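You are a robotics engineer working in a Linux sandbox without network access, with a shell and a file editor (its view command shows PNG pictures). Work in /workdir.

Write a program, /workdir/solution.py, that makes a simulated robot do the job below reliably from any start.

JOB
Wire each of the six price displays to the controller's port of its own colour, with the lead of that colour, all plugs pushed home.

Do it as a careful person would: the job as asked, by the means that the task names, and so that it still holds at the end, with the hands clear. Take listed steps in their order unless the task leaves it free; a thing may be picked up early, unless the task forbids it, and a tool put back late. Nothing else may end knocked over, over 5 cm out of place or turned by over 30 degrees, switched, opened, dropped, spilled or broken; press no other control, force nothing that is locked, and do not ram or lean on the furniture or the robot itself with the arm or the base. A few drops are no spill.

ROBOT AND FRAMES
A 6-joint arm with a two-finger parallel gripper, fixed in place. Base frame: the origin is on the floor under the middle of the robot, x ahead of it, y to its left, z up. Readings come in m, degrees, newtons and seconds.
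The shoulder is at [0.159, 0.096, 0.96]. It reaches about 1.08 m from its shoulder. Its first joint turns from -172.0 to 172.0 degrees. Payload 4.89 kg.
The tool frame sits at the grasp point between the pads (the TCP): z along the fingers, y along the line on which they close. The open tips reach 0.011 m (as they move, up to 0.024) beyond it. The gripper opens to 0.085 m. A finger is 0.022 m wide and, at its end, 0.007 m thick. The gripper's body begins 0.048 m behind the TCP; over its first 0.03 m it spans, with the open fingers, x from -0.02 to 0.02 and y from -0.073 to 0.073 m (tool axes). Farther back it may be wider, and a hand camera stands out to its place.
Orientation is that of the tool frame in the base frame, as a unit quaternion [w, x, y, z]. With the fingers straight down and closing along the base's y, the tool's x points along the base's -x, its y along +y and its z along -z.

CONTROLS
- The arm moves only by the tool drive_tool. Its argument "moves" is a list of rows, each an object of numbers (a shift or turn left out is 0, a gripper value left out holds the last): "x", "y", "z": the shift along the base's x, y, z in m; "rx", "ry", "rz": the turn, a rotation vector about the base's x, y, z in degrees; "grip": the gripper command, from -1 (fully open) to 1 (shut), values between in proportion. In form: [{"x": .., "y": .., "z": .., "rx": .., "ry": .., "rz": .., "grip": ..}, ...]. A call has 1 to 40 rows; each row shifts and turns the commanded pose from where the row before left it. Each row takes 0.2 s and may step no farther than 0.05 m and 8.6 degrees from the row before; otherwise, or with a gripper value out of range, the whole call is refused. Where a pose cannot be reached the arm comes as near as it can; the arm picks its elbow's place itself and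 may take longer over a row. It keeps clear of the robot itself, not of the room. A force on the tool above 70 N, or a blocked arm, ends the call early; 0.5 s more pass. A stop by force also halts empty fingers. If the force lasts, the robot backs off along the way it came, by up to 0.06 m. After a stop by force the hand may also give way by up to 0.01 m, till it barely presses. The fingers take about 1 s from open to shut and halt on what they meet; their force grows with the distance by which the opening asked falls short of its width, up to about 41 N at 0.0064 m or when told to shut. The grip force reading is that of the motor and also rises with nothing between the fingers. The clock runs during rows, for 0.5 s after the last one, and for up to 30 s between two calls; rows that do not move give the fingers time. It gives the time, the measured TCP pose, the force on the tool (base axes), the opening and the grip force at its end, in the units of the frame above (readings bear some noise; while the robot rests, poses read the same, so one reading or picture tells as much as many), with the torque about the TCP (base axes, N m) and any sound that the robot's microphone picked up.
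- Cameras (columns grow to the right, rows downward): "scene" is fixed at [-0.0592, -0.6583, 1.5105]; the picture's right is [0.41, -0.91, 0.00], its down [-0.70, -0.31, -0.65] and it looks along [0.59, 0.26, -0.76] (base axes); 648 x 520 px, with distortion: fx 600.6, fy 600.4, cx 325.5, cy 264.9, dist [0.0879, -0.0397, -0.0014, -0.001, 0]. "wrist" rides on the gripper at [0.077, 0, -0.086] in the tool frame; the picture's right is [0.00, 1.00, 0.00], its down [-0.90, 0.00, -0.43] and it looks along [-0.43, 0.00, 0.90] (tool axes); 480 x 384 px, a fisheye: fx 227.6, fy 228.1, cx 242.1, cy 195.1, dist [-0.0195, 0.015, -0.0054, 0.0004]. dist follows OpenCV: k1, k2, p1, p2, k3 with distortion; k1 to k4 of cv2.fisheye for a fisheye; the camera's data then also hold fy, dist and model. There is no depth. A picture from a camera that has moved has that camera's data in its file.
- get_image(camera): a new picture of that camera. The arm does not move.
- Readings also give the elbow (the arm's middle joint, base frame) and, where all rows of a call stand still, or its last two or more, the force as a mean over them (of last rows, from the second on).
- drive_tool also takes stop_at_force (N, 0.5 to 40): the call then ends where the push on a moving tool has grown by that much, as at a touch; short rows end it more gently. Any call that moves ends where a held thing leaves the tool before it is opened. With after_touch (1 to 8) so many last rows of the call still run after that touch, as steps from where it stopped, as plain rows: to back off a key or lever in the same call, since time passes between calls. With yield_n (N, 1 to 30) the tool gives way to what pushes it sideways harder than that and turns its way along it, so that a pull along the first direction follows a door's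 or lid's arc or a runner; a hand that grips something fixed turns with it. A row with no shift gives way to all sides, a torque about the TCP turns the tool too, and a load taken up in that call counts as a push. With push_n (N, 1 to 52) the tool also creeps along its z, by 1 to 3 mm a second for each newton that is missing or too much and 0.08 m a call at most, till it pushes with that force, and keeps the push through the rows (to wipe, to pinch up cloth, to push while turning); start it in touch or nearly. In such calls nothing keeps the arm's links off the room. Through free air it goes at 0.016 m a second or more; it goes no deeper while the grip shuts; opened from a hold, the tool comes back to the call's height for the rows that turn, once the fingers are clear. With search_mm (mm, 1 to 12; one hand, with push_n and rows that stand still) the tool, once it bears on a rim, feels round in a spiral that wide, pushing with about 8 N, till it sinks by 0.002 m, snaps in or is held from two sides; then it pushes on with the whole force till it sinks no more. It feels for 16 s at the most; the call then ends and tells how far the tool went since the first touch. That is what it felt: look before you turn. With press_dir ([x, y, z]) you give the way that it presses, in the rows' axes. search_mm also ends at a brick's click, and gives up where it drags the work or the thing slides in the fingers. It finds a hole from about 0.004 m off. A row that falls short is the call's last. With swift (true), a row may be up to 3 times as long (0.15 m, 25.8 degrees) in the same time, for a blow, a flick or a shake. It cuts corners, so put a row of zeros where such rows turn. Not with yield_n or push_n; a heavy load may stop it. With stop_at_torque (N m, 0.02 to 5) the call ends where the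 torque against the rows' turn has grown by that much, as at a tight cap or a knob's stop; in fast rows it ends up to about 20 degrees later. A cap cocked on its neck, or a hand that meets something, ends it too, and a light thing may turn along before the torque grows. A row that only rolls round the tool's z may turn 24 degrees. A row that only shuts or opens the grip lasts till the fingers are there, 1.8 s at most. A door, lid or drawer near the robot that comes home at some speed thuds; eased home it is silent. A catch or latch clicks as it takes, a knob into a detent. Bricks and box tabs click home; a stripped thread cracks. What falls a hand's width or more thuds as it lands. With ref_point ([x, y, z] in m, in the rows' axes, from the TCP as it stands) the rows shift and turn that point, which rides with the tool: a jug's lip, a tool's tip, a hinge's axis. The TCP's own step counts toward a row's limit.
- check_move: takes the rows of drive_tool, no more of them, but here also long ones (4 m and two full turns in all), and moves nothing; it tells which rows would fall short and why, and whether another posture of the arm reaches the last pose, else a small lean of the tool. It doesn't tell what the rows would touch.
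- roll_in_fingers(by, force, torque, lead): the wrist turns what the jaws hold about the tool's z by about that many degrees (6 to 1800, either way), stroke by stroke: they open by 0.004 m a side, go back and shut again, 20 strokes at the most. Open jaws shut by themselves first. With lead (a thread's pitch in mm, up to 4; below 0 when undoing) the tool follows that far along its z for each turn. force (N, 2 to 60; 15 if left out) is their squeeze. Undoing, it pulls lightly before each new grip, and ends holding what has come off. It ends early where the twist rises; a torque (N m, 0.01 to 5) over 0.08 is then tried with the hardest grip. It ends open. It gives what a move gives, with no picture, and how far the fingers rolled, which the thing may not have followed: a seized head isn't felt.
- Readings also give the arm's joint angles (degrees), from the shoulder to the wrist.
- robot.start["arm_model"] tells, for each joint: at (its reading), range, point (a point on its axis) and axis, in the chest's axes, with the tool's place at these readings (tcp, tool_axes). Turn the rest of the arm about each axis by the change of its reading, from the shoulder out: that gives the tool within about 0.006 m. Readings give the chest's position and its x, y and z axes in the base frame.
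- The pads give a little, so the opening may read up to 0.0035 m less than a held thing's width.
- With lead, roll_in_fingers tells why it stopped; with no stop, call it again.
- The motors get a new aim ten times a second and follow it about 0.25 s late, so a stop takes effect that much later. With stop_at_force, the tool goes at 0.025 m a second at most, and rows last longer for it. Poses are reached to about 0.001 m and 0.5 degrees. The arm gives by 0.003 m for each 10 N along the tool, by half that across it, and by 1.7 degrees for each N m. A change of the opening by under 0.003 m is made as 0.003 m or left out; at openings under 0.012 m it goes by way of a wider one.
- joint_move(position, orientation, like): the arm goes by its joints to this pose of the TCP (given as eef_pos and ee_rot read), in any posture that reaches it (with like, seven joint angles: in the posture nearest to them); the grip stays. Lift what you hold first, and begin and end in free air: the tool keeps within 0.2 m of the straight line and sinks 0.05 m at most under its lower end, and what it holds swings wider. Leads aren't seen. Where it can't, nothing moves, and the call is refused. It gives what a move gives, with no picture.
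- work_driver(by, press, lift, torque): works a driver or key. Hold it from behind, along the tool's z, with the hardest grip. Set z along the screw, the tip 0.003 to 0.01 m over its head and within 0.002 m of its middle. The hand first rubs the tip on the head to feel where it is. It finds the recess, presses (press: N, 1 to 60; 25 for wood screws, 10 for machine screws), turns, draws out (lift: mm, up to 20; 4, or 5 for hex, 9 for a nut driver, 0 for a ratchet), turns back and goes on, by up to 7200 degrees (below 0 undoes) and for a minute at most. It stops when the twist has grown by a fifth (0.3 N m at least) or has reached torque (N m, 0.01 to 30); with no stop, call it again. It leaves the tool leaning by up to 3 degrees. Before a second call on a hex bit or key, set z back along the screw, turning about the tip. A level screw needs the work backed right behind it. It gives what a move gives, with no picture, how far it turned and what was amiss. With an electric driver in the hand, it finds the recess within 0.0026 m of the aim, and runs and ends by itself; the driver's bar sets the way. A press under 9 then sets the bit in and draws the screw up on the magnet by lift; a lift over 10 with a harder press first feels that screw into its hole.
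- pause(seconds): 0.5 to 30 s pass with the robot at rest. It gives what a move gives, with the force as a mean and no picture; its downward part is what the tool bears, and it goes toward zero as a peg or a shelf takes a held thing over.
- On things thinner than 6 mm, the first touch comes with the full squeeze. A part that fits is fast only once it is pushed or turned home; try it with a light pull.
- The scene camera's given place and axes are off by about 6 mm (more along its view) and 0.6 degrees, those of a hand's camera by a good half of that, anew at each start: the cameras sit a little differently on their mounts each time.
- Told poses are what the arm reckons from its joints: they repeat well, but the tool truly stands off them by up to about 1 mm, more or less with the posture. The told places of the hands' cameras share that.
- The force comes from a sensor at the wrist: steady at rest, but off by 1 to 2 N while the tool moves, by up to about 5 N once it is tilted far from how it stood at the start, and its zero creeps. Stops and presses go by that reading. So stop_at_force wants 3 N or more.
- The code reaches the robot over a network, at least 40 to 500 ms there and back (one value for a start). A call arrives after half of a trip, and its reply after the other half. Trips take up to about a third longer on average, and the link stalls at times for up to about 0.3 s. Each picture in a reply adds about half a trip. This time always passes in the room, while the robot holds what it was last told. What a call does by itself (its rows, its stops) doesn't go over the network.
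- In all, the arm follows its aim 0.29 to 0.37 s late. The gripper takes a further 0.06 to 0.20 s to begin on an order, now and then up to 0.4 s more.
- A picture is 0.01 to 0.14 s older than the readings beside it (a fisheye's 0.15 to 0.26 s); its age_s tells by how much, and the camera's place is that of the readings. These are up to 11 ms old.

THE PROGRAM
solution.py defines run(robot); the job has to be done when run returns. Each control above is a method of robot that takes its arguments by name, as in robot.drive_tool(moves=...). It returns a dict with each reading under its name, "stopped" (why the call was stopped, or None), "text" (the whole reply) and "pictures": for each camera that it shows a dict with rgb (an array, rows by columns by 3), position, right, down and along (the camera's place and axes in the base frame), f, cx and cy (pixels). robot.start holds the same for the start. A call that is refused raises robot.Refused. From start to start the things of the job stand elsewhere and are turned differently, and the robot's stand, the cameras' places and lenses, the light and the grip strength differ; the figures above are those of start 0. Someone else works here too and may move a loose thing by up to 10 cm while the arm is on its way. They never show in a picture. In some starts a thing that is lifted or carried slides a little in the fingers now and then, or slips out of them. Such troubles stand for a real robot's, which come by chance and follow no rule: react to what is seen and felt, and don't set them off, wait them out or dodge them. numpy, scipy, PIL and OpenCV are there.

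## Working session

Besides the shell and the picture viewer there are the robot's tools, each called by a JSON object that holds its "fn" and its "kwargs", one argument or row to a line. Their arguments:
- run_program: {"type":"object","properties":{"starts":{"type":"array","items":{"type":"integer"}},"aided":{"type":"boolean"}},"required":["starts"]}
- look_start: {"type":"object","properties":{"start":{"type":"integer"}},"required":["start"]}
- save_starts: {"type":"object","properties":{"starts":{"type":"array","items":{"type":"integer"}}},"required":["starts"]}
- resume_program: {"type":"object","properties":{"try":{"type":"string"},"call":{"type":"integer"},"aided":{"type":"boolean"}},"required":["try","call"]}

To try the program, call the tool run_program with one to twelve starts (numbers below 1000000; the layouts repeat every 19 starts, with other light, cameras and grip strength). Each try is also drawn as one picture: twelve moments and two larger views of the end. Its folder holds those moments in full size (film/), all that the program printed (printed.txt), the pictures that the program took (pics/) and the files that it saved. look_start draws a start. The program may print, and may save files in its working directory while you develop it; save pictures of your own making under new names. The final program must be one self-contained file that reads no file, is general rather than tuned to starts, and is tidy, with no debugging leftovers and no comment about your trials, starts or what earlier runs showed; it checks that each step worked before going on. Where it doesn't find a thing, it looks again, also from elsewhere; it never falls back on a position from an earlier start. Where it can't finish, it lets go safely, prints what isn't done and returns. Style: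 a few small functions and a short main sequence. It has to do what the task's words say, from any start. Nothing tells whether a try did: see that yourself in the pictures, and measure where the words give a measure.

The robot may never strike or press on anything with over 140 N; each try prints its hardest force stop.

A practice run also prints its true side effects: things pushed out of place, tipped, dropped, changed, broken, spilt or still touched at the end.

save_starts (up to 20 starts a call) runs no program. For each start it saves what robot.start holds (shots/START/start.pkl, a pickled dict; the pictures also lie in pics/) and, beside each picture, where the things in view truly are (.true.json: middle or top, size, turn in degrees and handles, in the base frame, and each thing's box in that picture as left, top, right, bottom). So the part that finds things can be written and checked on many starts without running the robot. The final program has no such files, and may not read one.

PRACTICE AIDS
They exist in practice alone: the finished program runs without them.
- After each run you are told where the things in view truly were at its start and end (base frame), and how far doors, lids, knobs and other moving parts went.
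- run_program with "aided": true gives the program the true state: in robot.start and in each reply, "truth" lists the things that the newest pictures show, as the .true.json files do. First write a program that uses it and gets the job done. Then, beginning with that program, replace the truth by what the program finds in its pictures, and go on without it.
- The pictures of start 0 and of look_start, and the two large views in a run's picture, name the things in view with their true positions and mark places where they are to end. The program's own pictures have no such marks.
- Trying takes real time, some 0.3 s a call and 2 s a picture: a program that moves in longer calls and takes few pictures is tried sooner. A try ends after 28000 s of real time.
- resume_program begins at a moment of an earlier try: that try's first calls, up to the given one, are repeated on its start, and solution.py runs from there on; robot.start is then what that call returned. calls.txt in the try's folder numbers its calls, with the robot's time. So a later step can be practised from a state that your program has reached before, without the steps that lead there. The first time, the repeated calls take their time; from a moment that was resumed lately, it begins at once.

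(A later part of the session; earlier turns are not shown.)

```bash
cd /workdir; sed -n 1,420p dev/main.py
```

```text
"""Wires six price displays to their controller, each with the lead of its own colour.

Lengths are in metres and angles in degrees. Once the rail with the displays and the controller
has been measured, everything is reckoned in the rail's frame: the origin lies amid the
controller's ports, x points into the sockets, y to the left and z up.
"""
from collections import Counter
from copy import copy
from dataclasses import dataclass, replace
from functools import cached_property
from itertools import combinations, islice, permutations, product

import cv2
import numpy as np
from scipy.optimize import least_squares, linear_sum_assignment
from scipy.spatial.transform import Rotation

# Colours, as shares of red, green and blue: the table's, and how the leads differ from it.
WOOD = np.array([0.379, 0.343, 0.278])
TINTS = {"red": (0.190, -0.126, -0.064), "orange": (0.137, -0.021, -0.116),
         "yellow": (0.072, 0.068, -0.140), "green": (-0.162, 0.149, 0.013),
         "blue": (-0.204, -0.045, 0.249), "purple": (-0.055, -0.135, 0.190)}
COLOURS = list(TINTS)

# The rail: where its sockets lie along it, the table under it, and boxes round its parts.
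SOCKETS = ([("round", y) for y in (0.298, 0.224, 0.150, -0.150, -0.224, -0.298)]
           + [("flat", y) for y in (0.085, 0.051, 0.017, -0.017, -0.051, -0.085)])
TABLE = -0.0357
LYING = TABLE + 0.005  # about the height of the things that lie on it
RAIL_BOXES = np.array([[(0.0, -0.108, TABLE), (0.066, 0.108, 0.031)],
                       [(0.0, -0.333, TABLE), (0.066, 0.333, 0.021)],
                       [(0.028, 0.115, TABLE), (0.066, 0.333, 0.090)],
                       [(0.028, -0.333, TABLE), (0.066, -0.115, 0.090)]])

# Where (low and high x, y) a plug may be laid, and where the hand may draw a cord to.
PLUG_ZONE = np.array([(-0.26, -0.34), (-0.075, 0.30)])
TOW_ZONE = np.array([(-0.32, -0.37), (-0.07, 0.32)])

# Poses (x, y, z, attitude) from which the hand's camera measures the rail.
RAIL_VIEWS = [(-0.04, 0.0, 0.07, (0, 20, 0)), (-0.06, 0.0, 0.055, (0, 35, 0)),
              (-0.05, 0.03, 0.08, (45, 10, 0)), (-0.05, 0.2, 0.08, (0, 20, 0)),
              (-0.04, 0.02, 0.08, (0, 10, 25)), (-0.04, -0.02, 0.08, (0, 10, -25)),
              (-0.05, -0.2, 0.08, (0, 20, 0)), (-0.05, -0.03, 0.08, (-45, 10, 0)),
              (-0.06, 0.0, 0.1, (0, -15, 0))]

# Rows of places (x, and each y) from which it surveys the table.
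SURVEY_ROWS = [(-0.105, (0.25, 0.08, -0.09, -0.26)), (-0.17, (0.32, 0.165, 0, -0.175, -0.34))]

# The plugs: a body, the metal pin ahead of it and the cord's sleeve behind it.
WIDTH = {"flat": 0.016, "round": 0.012}
SQUEEZED = {"flat": (0.0148, 0.0168), "round": (0.01095, 0.0127)}  # the opening that holds each
ON_EDGE = (0.01, 0.0127)  # the opening that holds a flat one by its faces
HALF_BODY, PIN, SLEEVE = 0.014, 0.009, 0.009
PLUG_BOXES = np.array([[(-0.023, -0.009, -0.007), (0.014, 0.009, 0.007)],
                       [(-0.038, -0.002, -0.004), (-0.023, 0.002, 0.002)]])
CORD_LENGTH, CORD_STEP = 0.38, 0.005

# The hand: the pads' half width, how far their tips reach beyond the TCP, and how wide it opens.
HALF_PAD, TIP, OPEN = 0.011, 0.024, 0.085
HAND_DOWN = np.diag([-1.0, 1.0, -1.0])
AHEAD, LEFT, UP = np.eye(3)

# The arm: the wrist's offset to the side, its two links, and how far it may fold and stretch.
ARM_SIDE, ARM_LINK, ARM_TOOL, ARM_NEAR, ARM_REACH = 0.1333, 0.1, 0.242, 0.08, 0.805

SAFE = 0.07  # a height of the TCP at which the fingers clear the sockets and all cords
HIGH = 0.16  # the height from which the table is surveyed
GENTLE = 2.0  # a pull, in newtons, that draws no plug out of its socket
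DOUBTFUL = 0.55  # the misfit from which on a plug doesn't count as seen
MOST_TRIES = 80  # at taking a plug or its cord, over the whole job


class Trouble(Exception):
    """A step didn't work."""


# ---------------------------------------------------------------- geometry

def attitude(heading, pitch=0.0, roll=0.0):
    """Axes (ahead, left, up) after a turn, a roll about the heading and a lift of the nose."""
    return Rotation.from_euler("ZXY", [heading, roll, -pitch], degrees=True).as_matrix()


def angles(axes):
    """The heading, pitch and roll that `attitude` turns into these axes."""
    heading, roll, dip = Rotation.from_matrix(axes).as_euler("ZXY", degrees=True)
    return np.array([heading, -dip, roll])


def wrap(angle):
    return (angle + 180) % 360 - 180


def grid(xs, ys, zs):
    """All points with these coordinates, one to a row."""
    return np.stack(np.meshgrid(xs, ys, zs, indexing="ij"), -1).reshape(-1, 3)


def level(heading):
    """Level unit vectors (x, y) for one heading or many."""
    return np.stack([np.cos(np.radians(heading)), np.sin(np.radians(heading))], -1)


def bearing(way):
    return np.degrees(np.arctan2(way[..., 1], way[..., 0]))


def in_zone(points, zone):
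    return np.all((points > zone[0]) & (points < zone[1]), axis=-1)


def ring(x, radius, count=12):
    turn = np.arange(count) * 2 * np.pi / count
    return np.c_[np.full(count, x), radius * np.cos(turn), radius * np.sin(turn)]


def hits_box(start, rays, box):
    """Which rays from `start` meet the box (its low and its high corner)."""
    ends = [(corner - start).astype(np.float32) / (rays + 1e-9) for corner in box]
    return np.maximum(np.minimum(*ends).max(-1), 0) < np.maximum(*ends).min(-1)


@dataclass
class Plug:
    colour: str
    kind: str
    pos: np.ndarray
    att: np.ndarray
    misfit: float = 0.0
    view: "View" = None
    cord: np.ndarray = None

    @property
    def name(self):
        return self.colour, self.kind

    @property
    def axes(self):
        return attitude(*self.att)

    def place(self, points):
        return self.pos + np.asarray(points) @ self.axes.T

    def parts(self):
        """Corner points of the body and of the sleeve."""
        if self.kind == "flat":
            body = grid([-1, 1], [-1, 1], [-1, 1]) * [HALF_BODY, 0.0078, 0.0053]
        else:
            body = np.r_[ring(-HALF_BODY, 0.006), ring(HALF_BODY, 0.006)]
        sleeve = np.r_[ring(-HALF_BODY, 0.004, 8), ring(-HALF_BODY - SLEEVE, 0.0027, 8)]
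        return self.place(body), self.place(sleeve)


# ---------------------------------------------------------------- pictures

def shares(rgb):
    return rgb / rgb.sum(-1, keepdims=True)


def table_colour(rgb):
    """The table's colour in this light: the warmest that is both common and somewhat like it."""
    sample = shares(rgb[rgb.sum(-1) > 180])
    sample = sample[np.linalg.norm(sample - WOOD, axis=1) < 0.09]
    if len(sample) < 100:
        return WOOD
    warmth = np.rint((sample[:, 0] - sample[:, 2]) / 0.015)
    steps, counts = np.unique(warmth, return_counts=True)
    wood = np.median(sample[warmth == steps[counts > 0.25 * counts.max()].max()], 0)
    return np.median(sample[np.linalg.norm(sample - wood, axis=1) < 0.035], 0)


def colour_shift(rgb):
    """For each pixel, how its shares of red, green and blue differ from the table's, once the
    picture's colour cast is taken out."""
    smooth = cv2.GaussianBlur(rgb.astype(np.float32), (0, 0), 0.7) + 3
    gains = WOOD / table_colour(smooth[::4, ::4])
    return (shares(smooth * gains) - WOOD).astype(np.float32)


class View:
    """A picture with its camera, placed in the frame (x, y, z, heading) and with its mount's
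    error (a shift and a rotation vector, in the camera's axes) put right. Pixels whose red,
    green and blue sum to less than `black` show no colour."""

    def __init__(self, picture, frame=np.zeros(4), mount=np.zeros(6), black=66):
        self.picture, self.black = picture, black
        axes = np.c_[picture["right"], picture["down"], picture["along"]]
        back = attitude(frame[3]).T
        self.pos = back @ (picture["position"] + axes @ mount[:3] - frame[:3])
        self.axes = back @ axes @ Rotation.from_rotvec(mount[3:], degrees=True).as_matrix()
        self.focal = np.array([picture["f"], picture.get("fy", picture["f"])])
        self.centre = np.array([picture["cx"], picture["cy"]])
        self.fisheye = picture.get("model") == "fisheye"
        self.dist = np.array(picture.get("dist", np.zeros(5)), float)
        self.blind = np.zeros(picture["rgb"].shape[:2], np.float32)

    @cached_property
    def colours(self):
        """For each pixel and each of the six colours, how surely (0 to 1) the pixel shows it."""
        rgb, tints = self.picture["rgb"], np.array(list(TINTS.values()), np.float32)
        size = np.linalg.norm(tints, axis=1)
        along = colour_shift(rgb) @ (tints.T / size)
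        nearest, lit = along == along.max(-1, keepdims=True), rgb.sum(-1) > self.black
        return np.clip((along / size - 0.33) / 0.24, 0, 1) * nearest * lit[..., None]

    @cached_property
    def bare(self):
        """The pixels that show the bare table."""
        return np.linalg.norm(colour_shift(self.picture["rgb"]), axis=-1) < 0.06

    def within(self, origin, axes):
        """The same view, for points that are given in another frame."""
        view = copy(self)
        view.pos, view.axes = (self.pos - origin) @ axes, axes.T @ self.axes
        return view

    def project(self, points):
        x, y, z = np.moveaxis((np.asarray(points) - self.pos) @ self.axes, -1, 0)
        k = self.dist
        if self.fisheye:
            r = np.hypot(x, y) + 1e-12
            t = np.arctan2(r, z)
            scale = t * np.polyval([*k[3::-1], 1], t * t) / r
            u, v = x * scale, y * scale
        else:
            x, y = np.clip(np.array([x, y]) / np.maximum(z, 1e-6), -1.2, 1.2)
            r2 = x * x + y * y
            scale = np.polyval([k[4], k[1], k[0], 1], r2)
            u = x * scale + 2 * k[2] * x * y + k[3] * (r2 + 2 * x * x)
            v = y * scale + 2 * k[3] * x * y + k[2] * (r2 + 2 * y * y)
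        return np.stack([u, v], -1) * self.focal + self.centre

    def rays(self, pixels):
        """Unit directions in which these pixels look."""
        lens = np.c_[np.r_[np.diag(self.focal), [[0, 0]]], [*self.centre, 1]]
        undistort = cv2.fisheye.undistortPoints if self.fisheye else cv2.undistortPoints
        flat = undistort(np.asarray(pixels, float).reshape(-1, 1, 2), lens, self.dist)[:, 0]
        rays = np.c_[flat, np.ones(len(flat))] @ self.axes.T
        return rays / np.linalg.norm(rays, axis=1, keepdims=True)

    def sample(self, layers, points, outside=0.0):
        """The picture's layers at the places where these points (rows by columns) show."""
        pixels = self.project(points).astype(np.float32)
        return np.dstack([cv2.remap(layer, pixels, None, cv2.INTER_LINEAR, borderValue=outside)
                          for layer in cv2.split(layers.astype(np.float32))]).squeeze()

    def block(self, boxes, origin=np.zeros(3), axes=np.eye(3)):
        """Marks as blind what these boxes hide, and the lens's dark rim."""
        rows, columns = self.blind.shape
        pixels = np.mgrid[0:columns:2, 0:rows:2].T.reshape(-1, 2) + 0.5
        hidden = np.linalg.norm((pixels - self.centre) / self.focal, axis=1) > 1.0
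        rays = (self.rays(pixels) @ axes).astype(np.float32)
        for box in boxes:
            hidden |= hits_box((self.pos - origin) @ axes, rays, box)
        hidden = cv2.resize(hidden.reshape(-1, (columns + 1) // 2).astype(np.float32),
                            (columns, rows))
        self.blind = np.maximum(self.blind, cv2.dilate(hidden, np.ones((3, 3))))


# ---------------------------------------------------------------- finding plugs

def depth_in(view, parts, pixels):
    """How far (in pixels) each pixel lies inside the outline of the convex parts."""
    depths = []
    for part in parts:
        hull = cv2.convexHull(view.project(part).astype(np.float32))[:, 0].astype(float)
        edges = np.roll(hull, -1, 0) - hull
        inward = edges[:, ::-1] * [-1, 1] / (np.linalg.norm(edges, axis=1, keepdims=True) + 1e-9)
        depths.append((pixels @ inward.T - (hull * inward).sum(1)).min(1))
    return np.max(depths, 0)


def patch(view, plug, margin):
    """The pixels on the plug and round it, which of them show its colour and which could."""
    margin *= view.focal[0] / np.linalg.norm(plug.pos - view.pos)
    body = plug.parts()[:1]
    corners, limit = view.project(body[0]), np.array(view.blind.shape[::-1]) - 1
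    low, high = np.clip([corners.min(0) - margin, corners.max(0) + margin], 0, limit).astype(int)
    pixels = np.mgrid[low[0]:high[0] + 1, low[1]:high[1] + 1].reshape(2, -1).T
    pixels = pixels[depth_in(view, body, pixels) > -margin]
    colours, blind = (layer[pixels[:, 1], pixels[:, 0]] for layer in (view.colours, view.blind))
    own = colours[:, COLOURS.index(plug.colour)]
    return pixels, own, (1 - blind) * (1 - 0.8 * (colours.sum(1) - own))


def fit_plug(views, plug, slack, blur=0.0):
    """Fits the plug's outline to the views. `slack` tells how far it may be off along its own
    axes and in heading, pitch and roll, and `blur` by how many pixels its edge may be shifted.
    The misfit is a share of the plug's area."""
    slack = np.array(slack, float)
    free = slack > 0
    patches = [(view, *patch(view, plug, 0.005)) for view in views]

    def moved(x):
        change = np.zeros(6)
        change[free] = x[1:] * slack[free]
        return replace(plug, pos=plug.place(change[:3]), att=plug.att + change[3:])

    def outlines(x):
        parts = moved(x).parts()
        return [0.5 + 0.5 * np.tanh(1.3 * (depth_in(view, parts, pixels) + blur * np.tanh(x[0])))
                for view, pixels, *_ in patches]

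    def errors(x):
        return np.concatenate([(inside - own) * seen for inside, (*_, own, seen)
                               in zip(outlines(x), patches)] + [1.5 * x])

    def slopes(x):
        here = errors(x)
        return np.array([(errors(x + step) - here) / 0.02 for step in 0.02 * np.eye(len(x))]).T

    fit = least_squares(errors, np.zeros(free.sum() + 1), slopes, max_nfev=15, xtol=1e-3, ftol=1e-3)
    area = sum(inside.sum() for inside in outlines(fit.x)) + 1
    shown = sum((inside * own * seen).sum()
                for inside, (*_, own, seen) in zip(outlines(fit.x), patches))
    misfit = min(2 * fit.cost / (shown + 1), 1.0) + max(0.0, 0.6 - shown / area)
    return replace(moved(fit.x), misfit=misfit)


def fit_lying(views, plug, slack):
    """Fits a plug on the table, where a flat one that stands on its edge looks like a round one."""
    fit = fit_plug(views, plug, slack)
    if plug.kind == "flat" and fit.misfit > 0.15:
        on_edge = fit_plug(views, replace(plug, kind="round"), slack)
        if on_edge.misfit + 0.1 < fit.misfit:
            return replace(on_edge, kind="flat", misfit=on_edge.misfit + 0.1)
    return fit


def plug_templates():
    """For every 10 degrees, weights that pick out a plug from above, at 1 mm a cell."""
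    offsets = grid(np.arange(-32, 33), np.arange(-32, 33), [0])
    templates = []
    for heading in range(0, 360, 10):
        x, y, _ = (offsets @ attitude(heading)).T
        y = abs(y)
        zones = [(0.7, (abs(x) < 13) & (y < 5)), (0.3, (x < -14) & (x > -29) & (y < 1.6)),
                 (-0.4, (abs(x) < 13) & (y > 11) & (y < 15)),
                 (-0.4, (x > 17) & (x < 25) & (y < 6)),
                 (-0.4, (x < -18) & (x > -27) & (y > 5) & (y < 9))]
        weights = sum(weight * zone / zone.sum() for weight, zone in zones)
        templates.append(weights.reshape(65, 65).astype(np.float32))
    return templates


TEMPLATES = plug_templates()


class Table:
    """The colours on the table, from above at 1 mm a cell, pieced together from several views.
    What lies beyond the bare stretch at its sides and behind it is left out."""
    CORNER, SIZE = np.array([-0.40, -0.48]), (460, 960)

    def __init__(self, views):
        xs, ys = (low + 0.001 * np.arange(size) for low, size in zip(self.CORNER, self.SIZE))
        self.cells = grid(xs, ys, [LYING]).reshape(*self.SIZE, 3)
        far = np.array([np.linalg.norm(self.cells - view.pos, axis=-1)
                        + view.sample(view.blind, self.cells, 1.0) for view in views])
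        self.views, self.source, self.blind = views, far.argmin(0), far.min(0) > 0.9
        layers = sum(view.sample(np.dstack([view.colours, view.bare]), self.cells)
                     * ((self.source == k) & ~self.blind)[..., None]
                     for k, view in enumerate(views))
        self.colours, self.bare = layers[..., :-1], layers[..., -1] > 0.5
        rows = self.bare.mean(1) > 0.5
        columns = np.flatnonzero(self.bare[rows].sum(0) > 0.8 * rows.sum())
        if len(columns):
            self.colours[:rows.argmax()] = self.colours[:, :columns[0]] = 0
            self.colours[:, columns[-1]:] = 0

    def index(self, points):
        """The cells in which these points lie, as an index."""
        cells = np.rint((np.asarray(points)[..., :2] - self.CORNER) * 1000).astype(int)
        return tuple(np.moveaxis(np.clip(cells, 0, np.array(self.SIZE) - 1), -1, 0))

    def seen_at(self, point):
        """Where (x, y) a point that may be above the table shows."""
        camera = self.views[self.source[self.index(point)]].pos
        return (camera + (point - camera) * (LYING - camera[2]) / (point[2] - camera[2]))[:2]

    def layer(self, colour):
        return np.ascontiguousarray(self.colours[..., COLOURS.index(colour)])


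def trace_cord(table, plug):
    """Points along the plug's cord from its sleeve on, followed under other cords too."""
    own = table.layer(plug.colour)
    hidden = np.maximum(0.5 * (table.colours.sum(-1) - own), 0.3 * table.blind)
    shown = cv2.GaussianBlur(np.maximum(own, hidden), (0, 0), 0.8)
    turns = np.array([-26, -14, -6, 0, 6, 14, 26])
    paths = table.seen_at(plug.place((-HALF_BODY - SLEEVE, 0, 0)))[None, None]
    headings, scores = plug.att[:1] + 180, np.zeros(1)
    for _ in range(int(CORD_LENGTH / CORD_STEP)):
        parents = np.repeat(np.arange(len(paths)), len(turns))
        headings = (headings[:, None] + turns).ravel()
        ends = paths[parents, -1] + CORD_STEP * level(headings)
        scores = (scores[:, None] - (turns / 45) ** 2).ravel() + shown[table.index(ends)]
        order = np.argsort(-scores)
        keys = np.rint(np.c_[ends / 0.002, headings / 12])[order] @ (1e6, 1e3, 1)
        keep = order[np.sort(np.unique(keys, return_index=True)[1])[:120]]
        paths = np.concatenate([paths[parents[keep]], ends[keep, None]], 1)
        headings, scores = headings[keep], scores[keep]
    return paths[0]


def cordless(table, colour, cord):
    """How little (0 to 1) the first stretch of this path looks like a thin cord."""
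    own, points = table.layer(colour), cord[1:25]
    side = 0.005 * level(bearing(cord[2:26] - cord[:24]) + 90)
    beside = np.minimum(own[table.index(points + side)], own[table.index(points - side)])
    return 1 - np.clip(np.mean(own[table.index(points)] - beside) / 0.6, 0, 1)


def plug_spots(table, colour):
    """Cells and headings at which a plug of this colour may lie, the likeliest first."""
    scores = np.array([cv2.filter2D(table.layer(colour), -1, weights) for weights in TEMPLATES])
    best = scores.max(0)
    while best.max() > 0.25:
        row, column = np.unravel_index(best.argmax(), best.shape)
        cv2.circle(best, (int(column), int(row)), 10, 0, -1)
        yield (row, column), wrap(10.0 * scores[:, row, column].argmax())
```

```bash
cd /workdir; sed -n 420,820p dev/main.py
```

```text
        yield (row, column), wrap(10.0 * scores[:, row, column].argmax())


def find_plugs(table, colour, kinds):
    """The likeliest places of these plugs of a lead; the misfit tells how doubtful each is."""
    options, chosen = [], []
    for cell, heading in islice(plug_spots(table, colour), 10):
        view = table.views[table.source[cell]]
        pos, att = table.cells[cell] + 0.0007 * UP, np.array([heading, 0, 0])
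        fits = [fit_lying([view], Plug(colour, kind, pos, att, view=view),
                          (0.005, 0.005, 0, 15, 0, 0)) for kind in kinds]
        likeliest = min(fits, key=lambda fit: fit.misfit)
        if any(np.linalg.norm(likeliest.pos - option[0].pos) < 0.009 for option in options):
            continue
        cord = trace_cord(table, likeliest)
        doubt = 0.5 * cordless(table, colour, cord)
        options.append([replace(fit, misfit=fit.misfit + doubt, cord=cord) for fit in fits])
        costs = [[np.tanh(3 * fit.misfit) for fit in option] for option in options]
        chosen = [options[row][column] for row, column in zip(*linear_sum_assignment(costs))]
        if sum(plug.misfit < 0.12 for plug in chosen) == len(kinds):
            break
    return chosen


def far_end(table, twin, kind):
    """A guess at a hidden plug: it lies where the cord from its twin ends."""
    cord = trace_cord(table, twin)[::-1]
    heading = bearing(cord[0] - cord[2])
    pos = np.r_[cord[0] + (HALF_BODY + SLEEVE) * level(heading), LYING]
    return Plug(twin.colour, kind, pos, np.array([heading, 0, 0]), 1.0, table.views[0], cord)


def loose_plugs(table, colour, wired):
    """Those plugs of a lead that aren't wired, as they are seen or else guessed."""
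    kinds = [kind for kind in WIDTH if (colour, kind) not in wired]
    found = sorted(find_plugs(table, colour, kinds), key=lambda plug: plug.misfit)
    known = [plug for plug in [*wired.values(), *found] if plug.colour == colour]
    plugs = {plug.kind: plug for plug in found if plug.misfit < DOUBTFUL or plug is known[0]}
    return [plugs.get(kind) or far_end(table, known[0], kind) for kind in kinds if known]


# ---------------------------------------------------------------- the hand

def hand_shell():
    """Points on the outside of the nearly shut hand and of its camera, in its own frame."""
    heights = np.arange(-TIP, 0.12, 0.008)
    long = np.interp(heights, (0.0, 0.022, 0.06, 0.078), (0.011, 0.014, 0.02, 0.042))
    wide = np.interp(heights, (0.005, 0.022, 0.06), (0.02, 0.045, 0.068))
    edge = np.linspace(-1, 1, 7)
    body = [grid(x * edge[::3], y * edge, [z]) for x, y, z in zip(long, wide, heights)]
    camera = grid((-0.097, -0.077, -0.055), (-0.02, 0, 0.02), (0.068, 0.09, 0.11))
    return np.concatenate([*body, camera])


SHELL = hand_shell()


class Hand:
    """The robot's hand in the rail's frame. At the attitude (0, 0, 0) its fingers point down,
    with the camera behind them."""

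    def __init__(self, robot):
        self.robot, self.reply = robot, robot.start
        self.frame, self.mount = np.zeros(4), np.zeros(6)
        self.base = np.add(robot.start["chest position"], robot.start["arm_model"]["point"][0])
        self.wired, self.heard = {}, ""
        self.idle_force, self.pull_limit, self.snagged = np.zeros(3), GENTLE, False

    @property
    def pos(self):
        return (self.reply["eef_pos"] - self.frame[:3]) @ attitude(self.frame[3])

    @property
    def axes(self):
        tool = Rotation.from_quat(np.roll(self.reply["ee_rot"], -1)).as_matrix()
        return attitude(self.frame[3]).T @ tool @ HAND_DOWN

    @property
    def att(self):
        """The attitude, with the heading counted as far round as the wrist is wound."""
        heading, pitch, roll = angles(self.axes)
        wound = self.reply["joint angles"][0] - self.reply["joint angles"][-1] - self.frame[3]
        return np.array([wound + wrap(heading - wound), pitch, roll])

    @property
    def opening(self):
        return self.reply["opening"]

    @property
    def force(self):
        return self.reply["force"] @ attitude(self.frame[3])

    @property
    def boxes(self):
        """Boxes round the rail's parts, the wired plugs and the first stretch of their cords."""
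        return np.array([*RAIL_BOXES, *(seat.pos + box for seat in self.wired.values()
                                        for box in PLUG_BOXES)])

    def fits(self, pos, att):
        """Whether the hand reaches this pose and stays out of the boxes and from under them."""
        points, boxes = (pos + SHELL @ attitude(*att).T)[:, None], self.boxes
        inside = (points > boxes[:, 0] - (0.002, 0.002, 1)) & (points < boxes[:, 1] + 0.002)
        return not inside.all(-1).any() and self.reaches(pos, att)

    def reaches(self, pos, att):
        """Whether the arm is long enough for this pose, and the wrist can wind that far."""
        turn = attitude(self.frame[3])
        up = turn @ attitude(*att)[:, 2]
        wrist = self.frame[:3] + turn @ pos + ARM_TOOL * up - self.base
        swing = bearing(wrist) - np.degrees(np.arcsin(min(1.0, ARM_SIDE / np.hypot(*wrist[:2]))))
        out, side, _ = attitude(swing).T
        link = np.cross(side, up)
        joint = wrist - ARM_LINK * link / np.linalg.norm(link)
        return (ARM_NEAR < joint @ out and np.hypot(joint @ out, joint[2]) < ARM_REACH
                and abs(swing - att[0] - self.frame[3]) < 168)

    def nearest(self, pos, att):
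        """This place, or one as far towards the arm's base as it takes to reach it."""
        pos = np.array(pos, float)
        inward = level(bearing((self.base - self.frame[:3]) @ attitude(self.frame[3]) - pos))
        for step in np.arange(0, 0.2, 0.01):
            if self.reaches(pos + step * np.r_[inward, 0], att):
                return pos + step * np.r_[inward, 0]
        return pos

    def drive(self, rows, **options):
        self.reply = self.robot.drive_tool(moves=rows, **options)
        self.heard += f" {self.reply.get('heard') or ''}"

    def move(self, pos, att=None, step=0.04, **options):
        """Goes straight to the pose, and tells whether it got there."""
        turn, start, axes = attitude(self.frame[3]), self.att, self.axes
        way, change = turn @ (pos - self.pos), np.zeros(3) if att is None else att - start
        count = int(max(min(np.linalg.norm(way) / step, 38), np.linalg.norm(change) / 7.5)) + 1
        rows, gone = [], np.zeros(3)
        for share in np.linspace(0, 1, count + 1)[1:]:
            shift = np.round(share * way - gone, 4)
            spin = Rotation.from_matrix(attitude(*(start + share * change)) @ axes.T)
            spin = np.round(turn @ spin.as_rotvec(degrees=True), 1)
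            axes = Rotation.from_rotvec(spin @ turn, degrees=True).as_matrix() @ axes
            gone += shift
            rows.append(dict(zip(("x", "y", "z", "rx", "ry", "rz"), np.r_[shift, spin].tolist())))
        rows.append({})
        for first in range(0, len(rows), 40):
            self.drive(rows[first:first + 40], **options)
            if self.reply["stopped"]:
                break
        return np.linalg.norm(pos - self.pos) < 0.003

    def ease(self, pos, att=None, stride=0.01):
        """Goes to the pose stride by stride, and tells whether it got there. Where a cord begins
        to pull, it goes back two strides instead."""
        start, goal = np.r_[self.pos, self.att], np.r_[pos, self.att if att is None else att]
        count = max(np.linalg.norm((goal - start)[:3]) / stride, abs(goal - start)[3:].max() / 15)
        poses = np.linspace(start, goal, int(count) + 2)
        for k, pose in enumerate(poses[1:]):
            self.move(*np.split(pose, 2), stop_at_force=self.pull_limit + 2.5)
            pull = self.force - self.idle_force
            if self.reply["stopped"] or np.linalg.norm(pull) > self.pull_limit:
                self.move(*np.split(poses[max(k - 1, 0)], 2), stop_at_force=self.pull_limit + 2.5)
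                self.snagged = True
                return False
            self.idle_force += 0.1 * np.clip(pull, -0.7, 0.7)
        return np.linalg.norm(pos - self.pos) < 0.003

    def travel(self, pos, att):
        """Goes to a pose over the things on the table, rising first if it has to."""
        if self.pos[2] < SAFE - 0.025:
            self.move(np.r_[self.pos[:2], SAFE])
        self.move(pos, att)

    def grip(self, opening):
        self.drive([{"grip": float(np.clip(1 - 2 * opening / OPEN, -1, 1))}])

    def photo(self):
        return self.robot.get_image(camera="wrist")["pictures"]["wrist"]

    def look(self):
        """A view from the hand, with what the rail and the fingers hide marked as blind."""
        view = View(self.photo(), self.frame, self.mount)
        self.idle_force += 0.1 * (self.force - self.idle_force)
        half = self.opening / 2
        view.block(self.boxes)
        view.block(np.array([[(-0.011, half, -TIP), (0.011, half + 0.008, 0.02)],
                             [(-0.011, -half - 0.008, -TIP), (0.011, -half, 0.02)],
                             [(-0.02, -0.075, 0.02), (0.02, 0.075, 0.08)]]), self.pos, self.axes)
        return view

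    def look_from(self, pos, att):
        self.travel(self.nearest(pos, att), att)
        return self.look()


# ---------------------------------------------------------------- measuring the rail

def colour_patches():
    """For each socket, points on the coloured patches over it and round it."""
    spread = {"round": (0.020, 0.020, -0.005), "flat": (0.006, 0.030, 0.010)}
    return np.array([[(x, y + side * spread[kind][0], z) for side in (-1, 1)
                      for x, z in ((0.014, spread[kind][1]), (0.0, spread[kind][2]))]
                     for kind, y in SOCKETS])


def rail_guesses(view):
    """Frames (x, y, z, heading) in which two thick patches of colour would be two displays."""
    spots = []
    for layer in np.moveaxis(view.colours > 0.5, -1, 0):
        thick = cv2.morphologyEx(layer.astype(np.uint8), cv2.MORPH_OPEN, np.ones((5, 5)))
        _, _, stats, centres = cv2.connectedComponentsWithStats(thick)
        spots += list(centres[1:][np.argsort(-stats[1:, cv2.CC_STAT_AREA])[:4]])
    rays = [ray / -ray[2] for ray in view.rays(spots) if ray[2] < -0.2] if spots else []
    displays = [y for kind, y in SOCKETS if kind == "round"]
    guesses = []
    for (left, right), (high, low) in product(permutations(rays, 2), combinations(displays, 2)):
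        span = np.linalg.norm(left - right) + 1e-9
        along = (left - right) / span
        ahead = np.array([along[1], -along[0], 0])
        origin = view.pos + left * (high - low) / span - high * along - 0.01 * ahead - 0.015 * UP
        if origin @ ahead > 0 and np.hypot(*origin[:2]) < 1.2 and 0.4 < origin[2] < 1.2:
            guesses.append([*origin, bearing(ahead)])
    return np.array(guesses)


def spot_rail(picture):
    """The rail's frame, roughly, from the twelve patches of colour; None if they don't show."""
    view, patches = View(picture), colour_patches()
    layers = [cv2.GaussianBlur(view.colours[..., k], (0, 0), 1.5) for k in range(6)]

    def score(frames):
        turns = Rotation.from_euler("z", frames[:, 3:], degrees=True).as_matrix()
        points = frames[:, None, :3] + patches.reshape(-1, 3) @ turns.transpose(0, 2, 1)
        pixels = view.project(points).astype(np.float32)
        shown = np.stack([cv2.remap(layer, pixels, None, cv2.INTER_LINEAR) for layer in layers])
        return shown.reshape(6, len(frames), 2, 6, -1).mean(-1).max(-1).sum((0, 2))

    frames = rail_guesses(view)
    if len(frames) == 0:
        return None
    rng = np.random.default_rng(0)
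    for spread in (1, 1, 1, 1, 0.5, 0.5, 0.5):
        best = frames[np.argsort(-score(frames))[:50]]
        steps = rng.normal(size=(1500, 5)) * spread * [0.005, 0.005, 0.003, 1.5, 0.02]
        trials = best[rng.integers(len(best), size=len(steps))] + steps[:, :4]
        trials[:, :3] += steps[:, 4:] * (trials[:, :3] - view.pos)
        frames = np.r_[best, trials]
    return best.mean(0) if score(best.mean(0, keepdims=True))[0] > 7 else None


def find_hole(view, kind, y, reach):
    """The pixel that shows the middle of a socket's hole, sought within `reach`; or None."""
    way = y * LEFT - view.pos
    column, row = view.project(y * LEFT) - view.centre
    over_fingers = -180 < row < 25 and np.hypot(column, row) < 215
    between_fingers = abs(column) < 55 and -157 < row < 117
    if not (over_fingers or between_fingers) or np.linalg.norm(way) > min(0.28, 2.5 * way[0]):
        return None
    step, half = 0.00025, np.array((36, 22) if kind == "flat" else (24, 24))
    across, up = step * np.mgrid[-half[0]:half[0] + 1, -half[1]:half[1] + 1]
    rim = ((abs(across) > 0.0068) | (abs(up) > 0.003) if kind == "flat"
           else np.hypot(across, up) > 0.0032)
    ys, zs = (step * np.arange(-size, size + 1) for size in half + int(reach / step))
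    face = grid([0], y + ys, zs).reshape(len(ys), len(zs), 3)
    match = cv2.matchTemplate(view.sample(view.picture["rgb"].max(-1), face),
                              cv2.GaussianBlur(rim.astype(np.float32), (0, 0), 3),
                              cv2.TM_CCOEFF_NORMED)
    best = np.array(np.unravel_index(match.argmax(), match.shape))
    return view.project(face[tuple(best + half)]) if match.max() > 0.7 else None


def fit_rail(pictures, frame):
    """The rail's frame and the error of the camera's mount, from the holes in the pictures."""
    state = np.r_[frame, np.zeros(6)]
    for reach in (0.012, 0.005, 0.002):
        holes = [(picture, y, find_hole(View(picture, state[:4], state[4:]), kind, y, reach))
                 for picture in pictures for kind, y in SOCKETS]
        holes = [hole for hole in holes if hole[2] is not None]
        if len(holes) < 25:
            raise Trouble("the sockets don't show")

        def errors(x):
            views = {id(picture): View(picture, x[:4], x[4:]) for picture in pictures}
            return np.concatenate([views[id(picture)].project(y * LEFT) - pixel
                                   for picture, y, pixel in holes] + [x[4:7] * 100, x[7:]])

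        fit = least_squares(errors, state, loss="soft_l1", f_scale=0.4, x_scale="jac")
        state = fit.x
    if np.median(abs(fit.fun)) > 0.6:
        raise Trouble("the sockets don't fit the rail")
    return state[:4], state[4:]


def read_seats(views):
    """Each plug as it is to sit, by colour and kind, from the colours round the sockets."""
    patches = colour_patches()
    votes = sum(view.sample(view.colours, patches).sum(1) for view in views)
    seats = {}
    for group in (slice(0, 6), slice(6, 12)):
        _, colours = linear_sum_assignment(votes[group], maximize=True)
        for (kind, y), k in zip(SOCKETS[group], colours):
            seat = Plug(COLOURS[k], kind, np.array([-HALF_BODY, y, 0]), np.zeros(3))
            seats[seat.name] = seat
    return seats


def search_rail(hand):
    """The rail's rough frame, from the scene camera or else from the hand's, swung round."""
    frame = spot_rail(hand.robot.start["pictures"]["scene"])
    for swing in (-45, -75, -15, 15, 45, 75):
        if frame is None:
            hand.frame = np.zeros(4)
            hand.move(hand.base + attitude(swing) @ (0.5, 0, 0.2), (swing, 10, 0))
            frame = spot_rail(hand.photo())
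    if frame is None:
        raise Trouble("the rail isn't in sight")
    return frame


def measure_rail(hand):
    """Sets the hand's frame to the rail's, corrects the camera's mount and gives the seats."""
    hand.frame = search_rail(hand)
    hand.move(np.array([-0.1, 0, max(hand.pos[2], 0.22)]), (0, 10, 0))
    for height in (0.17, 0.13, 0.21, 0.15):
        hand.move(np.array([-0.09, 0, height]), (0, 10, 0))
        frame = spot_rail(hand.photo())
        if frame is not None:
            hand.frame = frame
            break
    else:
        raise Trouble("the rail doesn't show from above")
    pictures = []
    for *pos, att in RAIL_VIEWS:
        hand.move(np.array(pos), att)
        pictures.append(hand.photo())
    hand.frame, hand.mount = fit_rail(pictures, hand.frame)
    return read_seats([View(picture, hand.frame, hand.mount) for picture in pictures])


# ---------------------------------------------------------------- planning

def plan_grip(hand, point, headings, gap):
    """A pose that puts the pads' front edge over `point` and their tips `gap` above the table,
    as upright as can be; None if the hand doesn't fit there."""
    for pitch, heading, turns in product((5, 9, 14, 20, 26), headings, (0, -360, 360)):
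        att = np.array([wrap(heading) + turns, pitch, 0])
        axes = attitude(*att)
        pos = np.r_[point[:2], TABLE + gap + 2 * HALF_PAD * axes[2, 0]] - axes @ (HALF_PAD, 0, -TIP)
        if hand.reaches(pos + 0.05 * UP, att) and hand.fits(pos, att):
            return pos, att
    return None


def crowding(view, plug):
    """How much of other leads (in square millimetres) lies on the plug, and how much of any
    lies beside it, where the pads would go."""
    anything = view.colours.sum(-1) * (1 - view.blind)
    others = anything * (view.colours[..., COLOURS.index(plug.colour)] == 0)
    for part in plug.parts():
        hull = cv2.convexHull(np.rint(view.project(part)).astype(np.int32))
        cv2.fillConvexPoly(anything, hull, 0)
        cv2.polylines(anything, [hull], True, 0, 3)
    half = 500 * WIDTH[plug.kind]
    lanes = np.arange(half + 1, half + 11.5)
    top = grid(np.arange(-14, 14), np.arange(1.5 - half, half - 1), [5]) / 1000
    sides = grid(np.arange(-14, 12), np.r_[lanes, -lanes], [-2]) / 1000
    return (view.sample(others, plug.place(top)[None]).sum(),
            view.sample(anything, plug.place(sides)[None]).sum())


def plug_grip(hand, plug, view):
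    """The pose for taking the plug by its sides, above the cords if any lie beside it; None if
    it can't be taken where it lies."""
    on_top, beside = crowding(view, plug)
    if on_top > 15 or beside > 160 or plug.misfit > 0.3:
        return None
    return plan_grip(hand, plug.place((HALF_BODY - 0.004, 0, 0)), plug.att[:1],
                     0.0042 if beside > 10 else 0.0006)


def next_lead(table, plugs, seats):
    """The colour to wire next, such that few leads are drawn from under others, and few plugs
    end under wired cords."""
    colours = sorted({plug.colour for plug in plugs})
    harm = Counter()
    for colour, plug in product(colours, plugs):
        ends = np.array([seats[colour, kind].place((-0.04, 0, 0))[:2] for kind in WIDTH])
        depth = np.sqrt(0.17 ** 2 - (ends[0, 1] - ends[1, 1]) ** 2 / 4)
        loop = np.linspace(ends, ends.mean(0) - (depth, 0), 20).reshape(-1, 2)
        gap = np.linalg.norm(loop - plug.pos[:2], axis=1).min()
        harm[colour, plug.colour] += np.exp(-(gap / 0.035) ** 2)
        line = np.linspace(plug.cord[:38], plug.cord[1:39], 5, endpoint=False)
        body = plug.place(grid(np.arange(-23, 14) / 1000, [0], [0]))
        lying_on = sum(table.layer(colour)[table.index(points)].sum() for points in (line, body))
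        harm[plug.colour, colour] += min(lying_on / 4, 2.0)
    return min(permutations(colours),
               key=lambda order: sum(harm[pair] for pair in combinations(order, 2)))[0]


def free_room(table, plug):
    """For each cell, how far it is (up to 3 cm) from all but the plug and its own near cord."""
    line = np.array(table.index(np.r_[[plug.place((HALF_BODY, 0, 0))[:2]], plug.cord[:25]]))
    near = np.zeros(table.SIZE, np.uint8)
```

```bash
cd /workdir; sed -n 820,1200p dev/main.py
```

```text
    near = np.zeros(table.SIZE, np.uint8)
    cv2.polylines(near, [line[::-1].T.astype(np.int32)], False, 1, 24)
    others = table.colours.sum(-1) - table.layer(plug.colour) > 0.3
    free = table.bare | (near > 0) & ~others & ~table.blind
    return np.minimum(cv2.distanceTransform(free.astype(np.uint8), cv2.DIST_L2, 3) / 1000, 0.03)


def cord_grips(hand, table, plug, rng):
    """Places on the plug's cord that the hand can take, the best first: each as its cost, the
    number of its point and the hand's pose."""
    own, anything = table.layer(plug.colour), table.colours.sum(-1) + table.blind
    lanes = grid(np.arange(-14, 15), np.r_[-16:-3, 4:17], [0]) / 1000
    places = []
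    for k in range(2, 56):
        heading = bearing(plug.cord[k - 2] - plug.cord[k + 2])
        clutter = anything[table.index(plug.cord[k] + (lanes @ attitude(heading).T)[:, :2])].sum()
        missing = 1 - own[table.index(plug.cord[k - 2:k + 3])].mean()
        places.append((clutter / 15 + 8 * missing + k / 12 + rng.random(), k, heading))
    for cost, k, heading in sorted(places):
        for way in (heading, heading + 180):
            grip = plan_grip(hand, plug.cord[k] + HALF_PAD * level(way), [way], 0.0002)
            if grip:
                yield cost, k, grip
                break


def tow_costs(table, plug, k, ends, room):
    """For drawing the cord's point k to each of the ends: where the plug would come to lie, its
    heading there, and a cost that is low for a short pull along the cord onto free room."""
    way, leash = ends - plug.cord[k], HALF_BODY + SLEEVE + k * CORD_STEP
    places, path = np.tile(plug.pos[:2], (len(ends), 1)), np.linspace(plug.cord[k], ends, 20)
    for point in path:
        span = np.linalg.norm(places - point, axis=1, keepdims=True)
        places = point + (places - point) * np.minimum(1, leash / span)
    headings, lengths = bearing(places - ends), np.linalg.norm(way, axis=1)
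    free = np.mean([room[table.index(places + x * level(headings))] for x in (-0.015, 0, 0.015)], 0)
    others = cv2.blur(table.colours.sum(-1) - table.layer(plug.colour), (25, 25))
    costs = (-150 * free + lengths * (8 + 60 * others[table.index(path)].mean(0))
             + abs(wrap(bearing(way) - bearing(plug.cord[k] - plug.pos[:2]))) / 45
             + 15 * np.maximum(np.linalg.norm(ends - plug.cord[k + 16], axis=1) - 0.08, 0)
             + 100 * np.maximum(0.04 - np.linalg.norm(places - plug.pos[:2], axis=1), 0))
    return places, headings, costs


def plan_tow(hand, table, plug, rng):
    """The hand's pose for taking the plug's cord, and the place to draw it to."""
    room, plans = free_room(table, plug), []
    courses, lengths = (part.ravel() for part in np.mgrid[0:360:10, 0.03:0.2:0.01])
    for cost, k, (pos, att) in islice(cord_grips(hand, table, plug, rng), 12):
        ways = lengths[:, None] * level(courses)
        places, headings, costs = tow_costs(table, plug, k, plug.cord[k] + ways, room)
        costs += cost + rng.random(len(costs)) + 5 * ~in_zone(places, PLUG_ZONE)
        allowed = in_zone(plug.cord[k] + ways, TOW_ZONE)
        for twin in (seat for seat in hand.wired.values() if seat.colour == plug.colour):
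            allowed &= (np.linalg.norm(plug.cord[k] + ways - twin.place((-0.04, 0, 0))[:2], axis=1)
                        < CORD_LENGTH - k * CORD_STEP - 0.04)
        plans += [(costs[j], pos, att, np.r_[ways[j], 0], places[j], headings[j])
                  for j in np.flatnonzero(allowed)]
    for _, pos, att, way, place, heading in sorted(plans, key=lambda plan: plan[0])[:300]:
        if (all(hand.fits(pos + share * way, att) for share in (0.5, 1))
                and plan_grip(hand, place + 0.02 * level(heading), [heading], 0.001)):
            return pos, att, pos + way
    raise Trouble("its cord can't be taken either")


# ---------------------------------------------------------------- handling

def look_along(hand, x, ys, z, att=(0, 0, 0)):
    """Views from a row of places along the rail, beginning at the nearer end."""
    ys = sorted(ys, reverse=bool(hand.pos[1] > 0))
    return [hand.look_from((x, y, z), att) for y in ys]


def close_on(hand, pos, att):
    """Lowers the fingers gently to the pose, or onto a cord just above it, and shuts them."""
    hand.move(pos + 0.05 * UP, att)
    if hand.ease(pos + 0.015 * UP, att, 0.02):
        hand.move(pos, att, step=0.004, stop_at_force=3.5)
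    if hand.pos[2] > max(pos[2] + 0.002, TABLE + TIP + 0.0066):
        raise Trouble("the fingers came down on something")
    hand.grip(0)


def let_go(hand):
    """Opens the fingers and lifts them clear, minding any cord that clings to them."""
    hand.grip(max(hand.opening + 0.007, 0.018))
    hand.move(hand.pos - 0.004 * AHEAD, stop_at_force=4)
    for _ in range(4):
        if hand.ease(hand.pos + hand.axes[:, 2] * max(SAFE - hand.pos[2], 0), stride=0.025):
            hand.grip(OPEN)
            if hand.ease(hand.nearest([*hand.pos[:2], HIGH], hand.att), stride=0.03):
                return
        hand.pull_limit += 1.5
    hand.move(np.r_[hand.pos[:2], HIGH])
    hand.grip(OPEN)


def tow(hand, plug, table, rng):
    """Draws the plug by its cord to where it lies free."""
    pos, att, end = plan_tow(hand, table, plug, rng)
    hand.grip(0.016)
    hand.travel(pos + 0.07 * UP, att)
    close_on(hand, pos, att)
    if not 0.001 < hand.opening < 0.005:
        raise Trouble("the fingers missed its cord")
    if hand.ease(pos + 0.014 * UP):
        hand.ease(end + 0.014 * UP, stride=0.008)
    hand.move(np.r_[hand.pos[:2], pos[2] + 0.005], step=0.005, stop_at_force=3.5)


def held_kind(hand):
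    """The kind of plug that the fingers hold by its sides, told by their opening; or None."""
    return next((kind for kind, (low, high) in SQUEEZED.items() if low < hand.opening < high), None)


def topple(hand, rng):
    """Leans the hand over, so that a flat plug that stood on its edge drops onto its face."""
    tip = hand.pos - TIP * hand.axes[:, 2] + 0.02 * UP
    for roll in rng.permutation((45, -45)):
        att = hand.att + (0, 0, roll)
        pos = tip + TIP * attitude(*att)[:, 2]
        if hand.fits(pos, att) and hand.ease(hand.pos + 0.02 * UP):
            upright = hand.pos, hand.att
            hand.ease(pos, att)
            hand.grip(0.02)
            hand.ease(upright[0] + 0.02 * UP, upright[1])
            return


def pick_up(hand, plug, table, rng):
    """Takes the plug by its sides, and gives its pose in the hand's frame."""
    pos, att = plug_grip(hand, plug, plug.view)
    hand.grip(WIDTH[plug.kind] + 0.007)
    hand.travel(pos + 0.05 * UP, att)
    view = hand.look()
    propped = crowding(view, plug)[1] > 10
    plug = fit_lying([plug.view, view], plug, (0.003, 0.003, 0.001 * propped, 6, 3 * propped, 0))
    grip = plug_grip(hand, plug, view)
    if grip is None:
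        raise Trouble("from close by it doesn't lie free")
    close_on(hand, *grip)
    kind, on_edge = held_kind(hand), ON_EDGE[0] < hand.opening < ON_EDGE[1]
    if kind and (plug.colour, kind) not in hand.wired:
        return replace(plug, kind=kind, pos=(plug.pos - hand.pos) @ hand.axes * [1, 0, 1],
                       att=np.array([0, plug.att[1] - hand.att[1], 0]))
    if on_edge and (plug.colour, "round") in hand.wired:
        untwist(hand, plug, table)
    elif on_edge and (plug.colour, "flat") not in hand.wired:
        topple(hand, rng)
    raise Trouble("the fingers don't hold it by its sides")


def see_held(hand, held):
    """The held plug's pose as the camera sees it. Its tilt shows poorly, so only a large change
    of that is believed."""
    if held_kind(hand) != held.kind:
        raise Trouble("it has slipped")
    view = View(hand.photo(), hand.frame, hand.mount, black=25).within(hand.pos, hand.axes)
    shifted = fit_plug([view], held, (0.004, 0.002, 0, 0, 0, 0))
    tilted = fit_plug([view], shifted, (0.004, 0.002, 0, 0, 8, 0))
    held = tilted if abs(tilted.att[1] - held.att[1]) > 8 else shifted
    if held.misfit > 0.35 or not -30 < held.att[1] < 2 or not -0.002 < held.pos[0] < 0.012:
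        raise Trouble("it sits badly in the fingers")
    return held


def pose_for(hand, held, seat, offset):
    """The hand's pose that sets the held plug level, at this offset from its seat. Where the arm
    is too short for that, it leans to the side about a round plug."""
    for roll in (0, 10, 20, 30, -10, -20, -30, 0) if seat.kind == "round" else (0,):
        att = np.array([0, -held.att[1], roll])
        pos = seat.pos - attitude(*att) @ held.pos
        if hand.reaches(pos + 0.02 * UP, att):
            break
    return pos + offset, att


def push(hand, held, dip=0, **options):
    """Pushes the held plug ahead while dipping its nose, and tells whether it snapped in."""
    turn = attitude(hand.frame[3])
    pin = turn @ hand.axes @ held.place((HALF_BODY + 0.006, 0, 0))
    row = dict(zip(("rx", "ry"), (np.sign(dip) * turn[:2, 1]).tolist()))
    hand.drive([row] * 4, push_n=22, press_dir=turn[:, 0].tolist(), ref_point=pin.tolist(),
               **options)
    return "snap" in str(hand.reply.get("heard"))


def push_home(hand, held):
    """Feels for the hole and pushes, rocking the plug if it jams. Tells whether it snapped in,
    and then pushes it on to the bottom."""
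    snapped = push(hand, held, search_mm=5)
    entered = (hand.pos + hand.axes @ held.pos)[0] > -HALF_BODY - PIN + 0.0005
    for dip in (1, 1, -1, -1, -1, -1, -1):
        if entered and not snapped and held_kind(hand) == held.kind:
            snapped = push(hand, held, dip)
    if snapped and held_kind(hand) == held.kind:
        push(hand, held)
    return snapped


def carry(hand, pos, att=None):
    if not hand.ease(pos, att, 0.015):
        raise Trouble("its cord is caught")


def plug_in(hand, held, seat):
    """Carries the held plug to its socket and pushes it home."""
    carry(hand, hand.pos + hand.axes @ (-0.012, 0, 0.007))
    carry(hand, np.r_[hand.pos[:2], 0.05])
    for _ in range(2):
        carry(hand, *pose_for(hand, held, seat, (-0.1, 0, 0.025)))
        held = see_held(hand, held)
        carry(hand, *pose_for(hand, held, seat, (-0.019, 0, 0.02)))
        carry(hand, *pose_for(hand, held, seat, (-PIN - 0.005, 0, 0)))
        if push_home(hand, held):
            hand.wired[seat.name] = seat
            return
        hand.move(hand.pos - 0.02 * AHEAD, step=0.005)
    raise Trouble("it doesn't go in")


def put_down(hand, plug, table):
    """Lays what the fingers hold on a free spot near by."""
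    if hand.opening < 0.002 or hand.reply["finger_force"] < 10 or hand.pos[2] < 0:
        return
    costs = np.linalg.norm(table.cells - hand.pos, axis=-1) - 4 * free_room(table, plug)
    costs[~in_zone(table.cells[..., :2], PLUG_ZONE)] = 9
    grip = plan_grip(hand, table.cells.reshape(-1, 3)[costs.argmin()], [0], 0.003)
    if grip:
        hand.ease(np.r_[grip[0][:2], max(hand.pos[2], 0.03)], grip[1], 0.015)
    hand.move(np.r_[hand.pos[:2], TABLE + TIP + 0.004], step=0.005, stop_at_force=3.5)


def inspect(hand):
    """Looks at the wired plugs and forgets those that are gone. Gives those that sit askew, or
    stand out from their seats or from the others of their kind."""
    seats, hand.wired, hand.heard = hand.wired, {}, ""
    views = look_along(hand, 0.04, (0.275, 0.165, 0.055, -0.055, -0.165, -0.275), 0.135)
    plugs = []
    for seat in seats.values():
        nearest = sorted(views, key=lambda view: abs(view.pos[1] - seat.pos[1]))[:2]
        plug = fit_plug(nearest, seat, (0.003, 0.001, 0, 5, 0, 0), blur=0.6)
        if plug.misfit < 0.6:
            hand.wired[seat.name] = seat
            plugs.append(plug)
    usual = {plug.kind: np.median([other.pos[0] for other in plugs if other.kind == plug.kind])
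             for plug in plugs}
    return [plug for plug in plugs if abs(plug.att[0]) > 5
            or plug.pos[0] < max(usual[plug.kind], -HALF_BODY) - 0.00055]


def take_seated(hand, plug):
    """Takes hold of a plug in its socket, and gives its pose in the hand's frame."""
    seat = hand.wired[plug.name]
    held = replace(seat, pos=np.array([0.002, 0, -0.016]), att=np.array([0, -5, 0]))
    pos, att = pose_for(hand, held, seat, (min(plug.pos[0] - seat.pos[0], 0), 0, 0))
    hand.grip(WIDTH[plug.kind] + 0.009)
    hand.travel(pos + (-0.03, 0, HIGH - 0.03), att)
    close_on(hand, pos, att)
    if held_kind(hand) != plug.kind:
        raise Trouble("the fingers don't hold it by its sides")
    return held


def press_again(hand, plug):
    push(hand, take_seated(hand, plug))


def untwist(hand, plug, table):
    """Unplugs the round twin of a flat plug that its twisted cord keeps on edge."""
    let_go(hand)
    take_seated(hand, hand.wired[plug.colour, "round"])
    hand.move(hand.pos - 0.02 * AHEAD, step=0.004)
    del hand.wired[plug.colour, "round"]
    put_down(hand, plug, table)


def attempt(step, hand, plug, *more):
    """Does the step and lets go, whether or not it worked; tells which."""
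    try:
        step(hand, plug, *more)
        return True
    except (Trouble, hand.robot.Refused) as trouble:
        print(*plug.name, "plug:", trouble)
        return False
    finally:
        let_go(hand)


# ---------------------------------------------------------------- the job

def check_sockets(hand):
    """Sees to it that the wired plugs are home; gives those that wouldn't go."""
    proud = inspect(hand)
    for _ in range(3):
        for plug in proud:
            hand.pull_limit = GENTLE + 1
            attempt(press_again, hand, plug)
        proud = proud and inspect(hand)
    return [plug.name for plug in proud]


def next_plug(hand, table, seats, colours):
    """Of the best of these leads, the plug that lies free and needn't be carried across its
    twin; None if none shows."""
    plugs = [plug for colour in colours for plug in loose_plugs(table, colour, hand.wired)]
    if not plugs:
        return None
    colour = next_lead(table, plugs, seats)
    pair = [plug for plug in plugs if plug.colour == colour]

    def drawbacks(plug):
        low, high = sorted((plug.pos[1], seats[plug.name].pos[1]))
        return (plug_grip(hand, plug, plug.view) is None, plug.misfit > DOUBTFUL,
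                any(low < twin.pos[1] < high for twin in pair), plug.kind)

    return min(pair, key=drawbacks)


def survey(hand, seats, tries):
    """Looks over the table, from more places if need be, and gives it with the plug to wire
    next. A lead that is begun comes first, unless it has had many more tries than others."""
    begun = {colour for colour, _ in hand.wired}
    ranks = {colour: (tries[colour] // 12, colour not in begun)
             for colour, kind in seats if (colour, kind) not in hand.wired}
    colours = [colour for colour in COLOURS if ranks.get(colour) == min(ranks.values())]
    views = []
    for x, ys in SURVEY_ROWS:
        views += look_along(hand, x, ys, HIGH, (0, -10, 0))
        table = Table(views)
        plug = next_plug(hand, table, seats, colours)
        if plug and plug.misfit < DOUBTFUL:
            break
    if plug is None:
        raise Trouble(f"no {' or '.join(colours)} plug is in sight")
    return table, plug


def wire(hand, plug, table, seats, rng):
    held = pick_up(hand, plug, table, rng)
    try:
        plug_in(hand, held, seats[held.name])
    except Trouble:
        put_down(hand, plug, table)
        raise


def wire_all(hand, seats):
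    """Wires plug after plug, and gives those that are in but not home. One that can't be taken
    is first drawn into the open, and one that keeps snagging is pulled a little harder."""
    rng, tries, misses, snags = np.random.default_rng(0), Counter(), Counter(), Counter()
    while tries.total() < MOST_TRIES:
        table, plug = survey(hand, seats, tries)
        hand.pull_limit, hand.snagged = GENTLE + min(snags[plug.name], 7), False
        if misses[plug.name] > 1 or not plug_grip(hand, plug, plug.view):
            misses[plug.name] = 0
            attempt(tow, hand, plug, table, rng)
        elif not attempt(wire, hand, plug, table, seats, rng):
            misses[plug.name] += 1
        tries[plug.colour] += 1
        snags[plug.name] += hand.snagged
        if "pop" in hand.heard or hand.pull_limit > GENTLE + 1 or len(hand.wired) == len(seats):
            proud = check_sockets(hand)
            if len(hand.wired) == len(seats):
                return proud
    return check_sockets(hand)


def run(robot):
    hand, proud = Hand(robot), []
    try:
        hand.grip(OPEN)
        seats = measure_rail(hand)
        proud = wire_all(hand, seats)
        hand.travel(np.array([-0.1, 0, 0.22]), np.zeros(3))
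    except (Trouble, robot.Refused) as trouble:
        print("Stopped:", trouble)
    for name in product(COLOURS, WIDTH):
        if name not in hand.wired or name in proud:
            print("Not done: the", *name, "plug isn't home in its socket")
```

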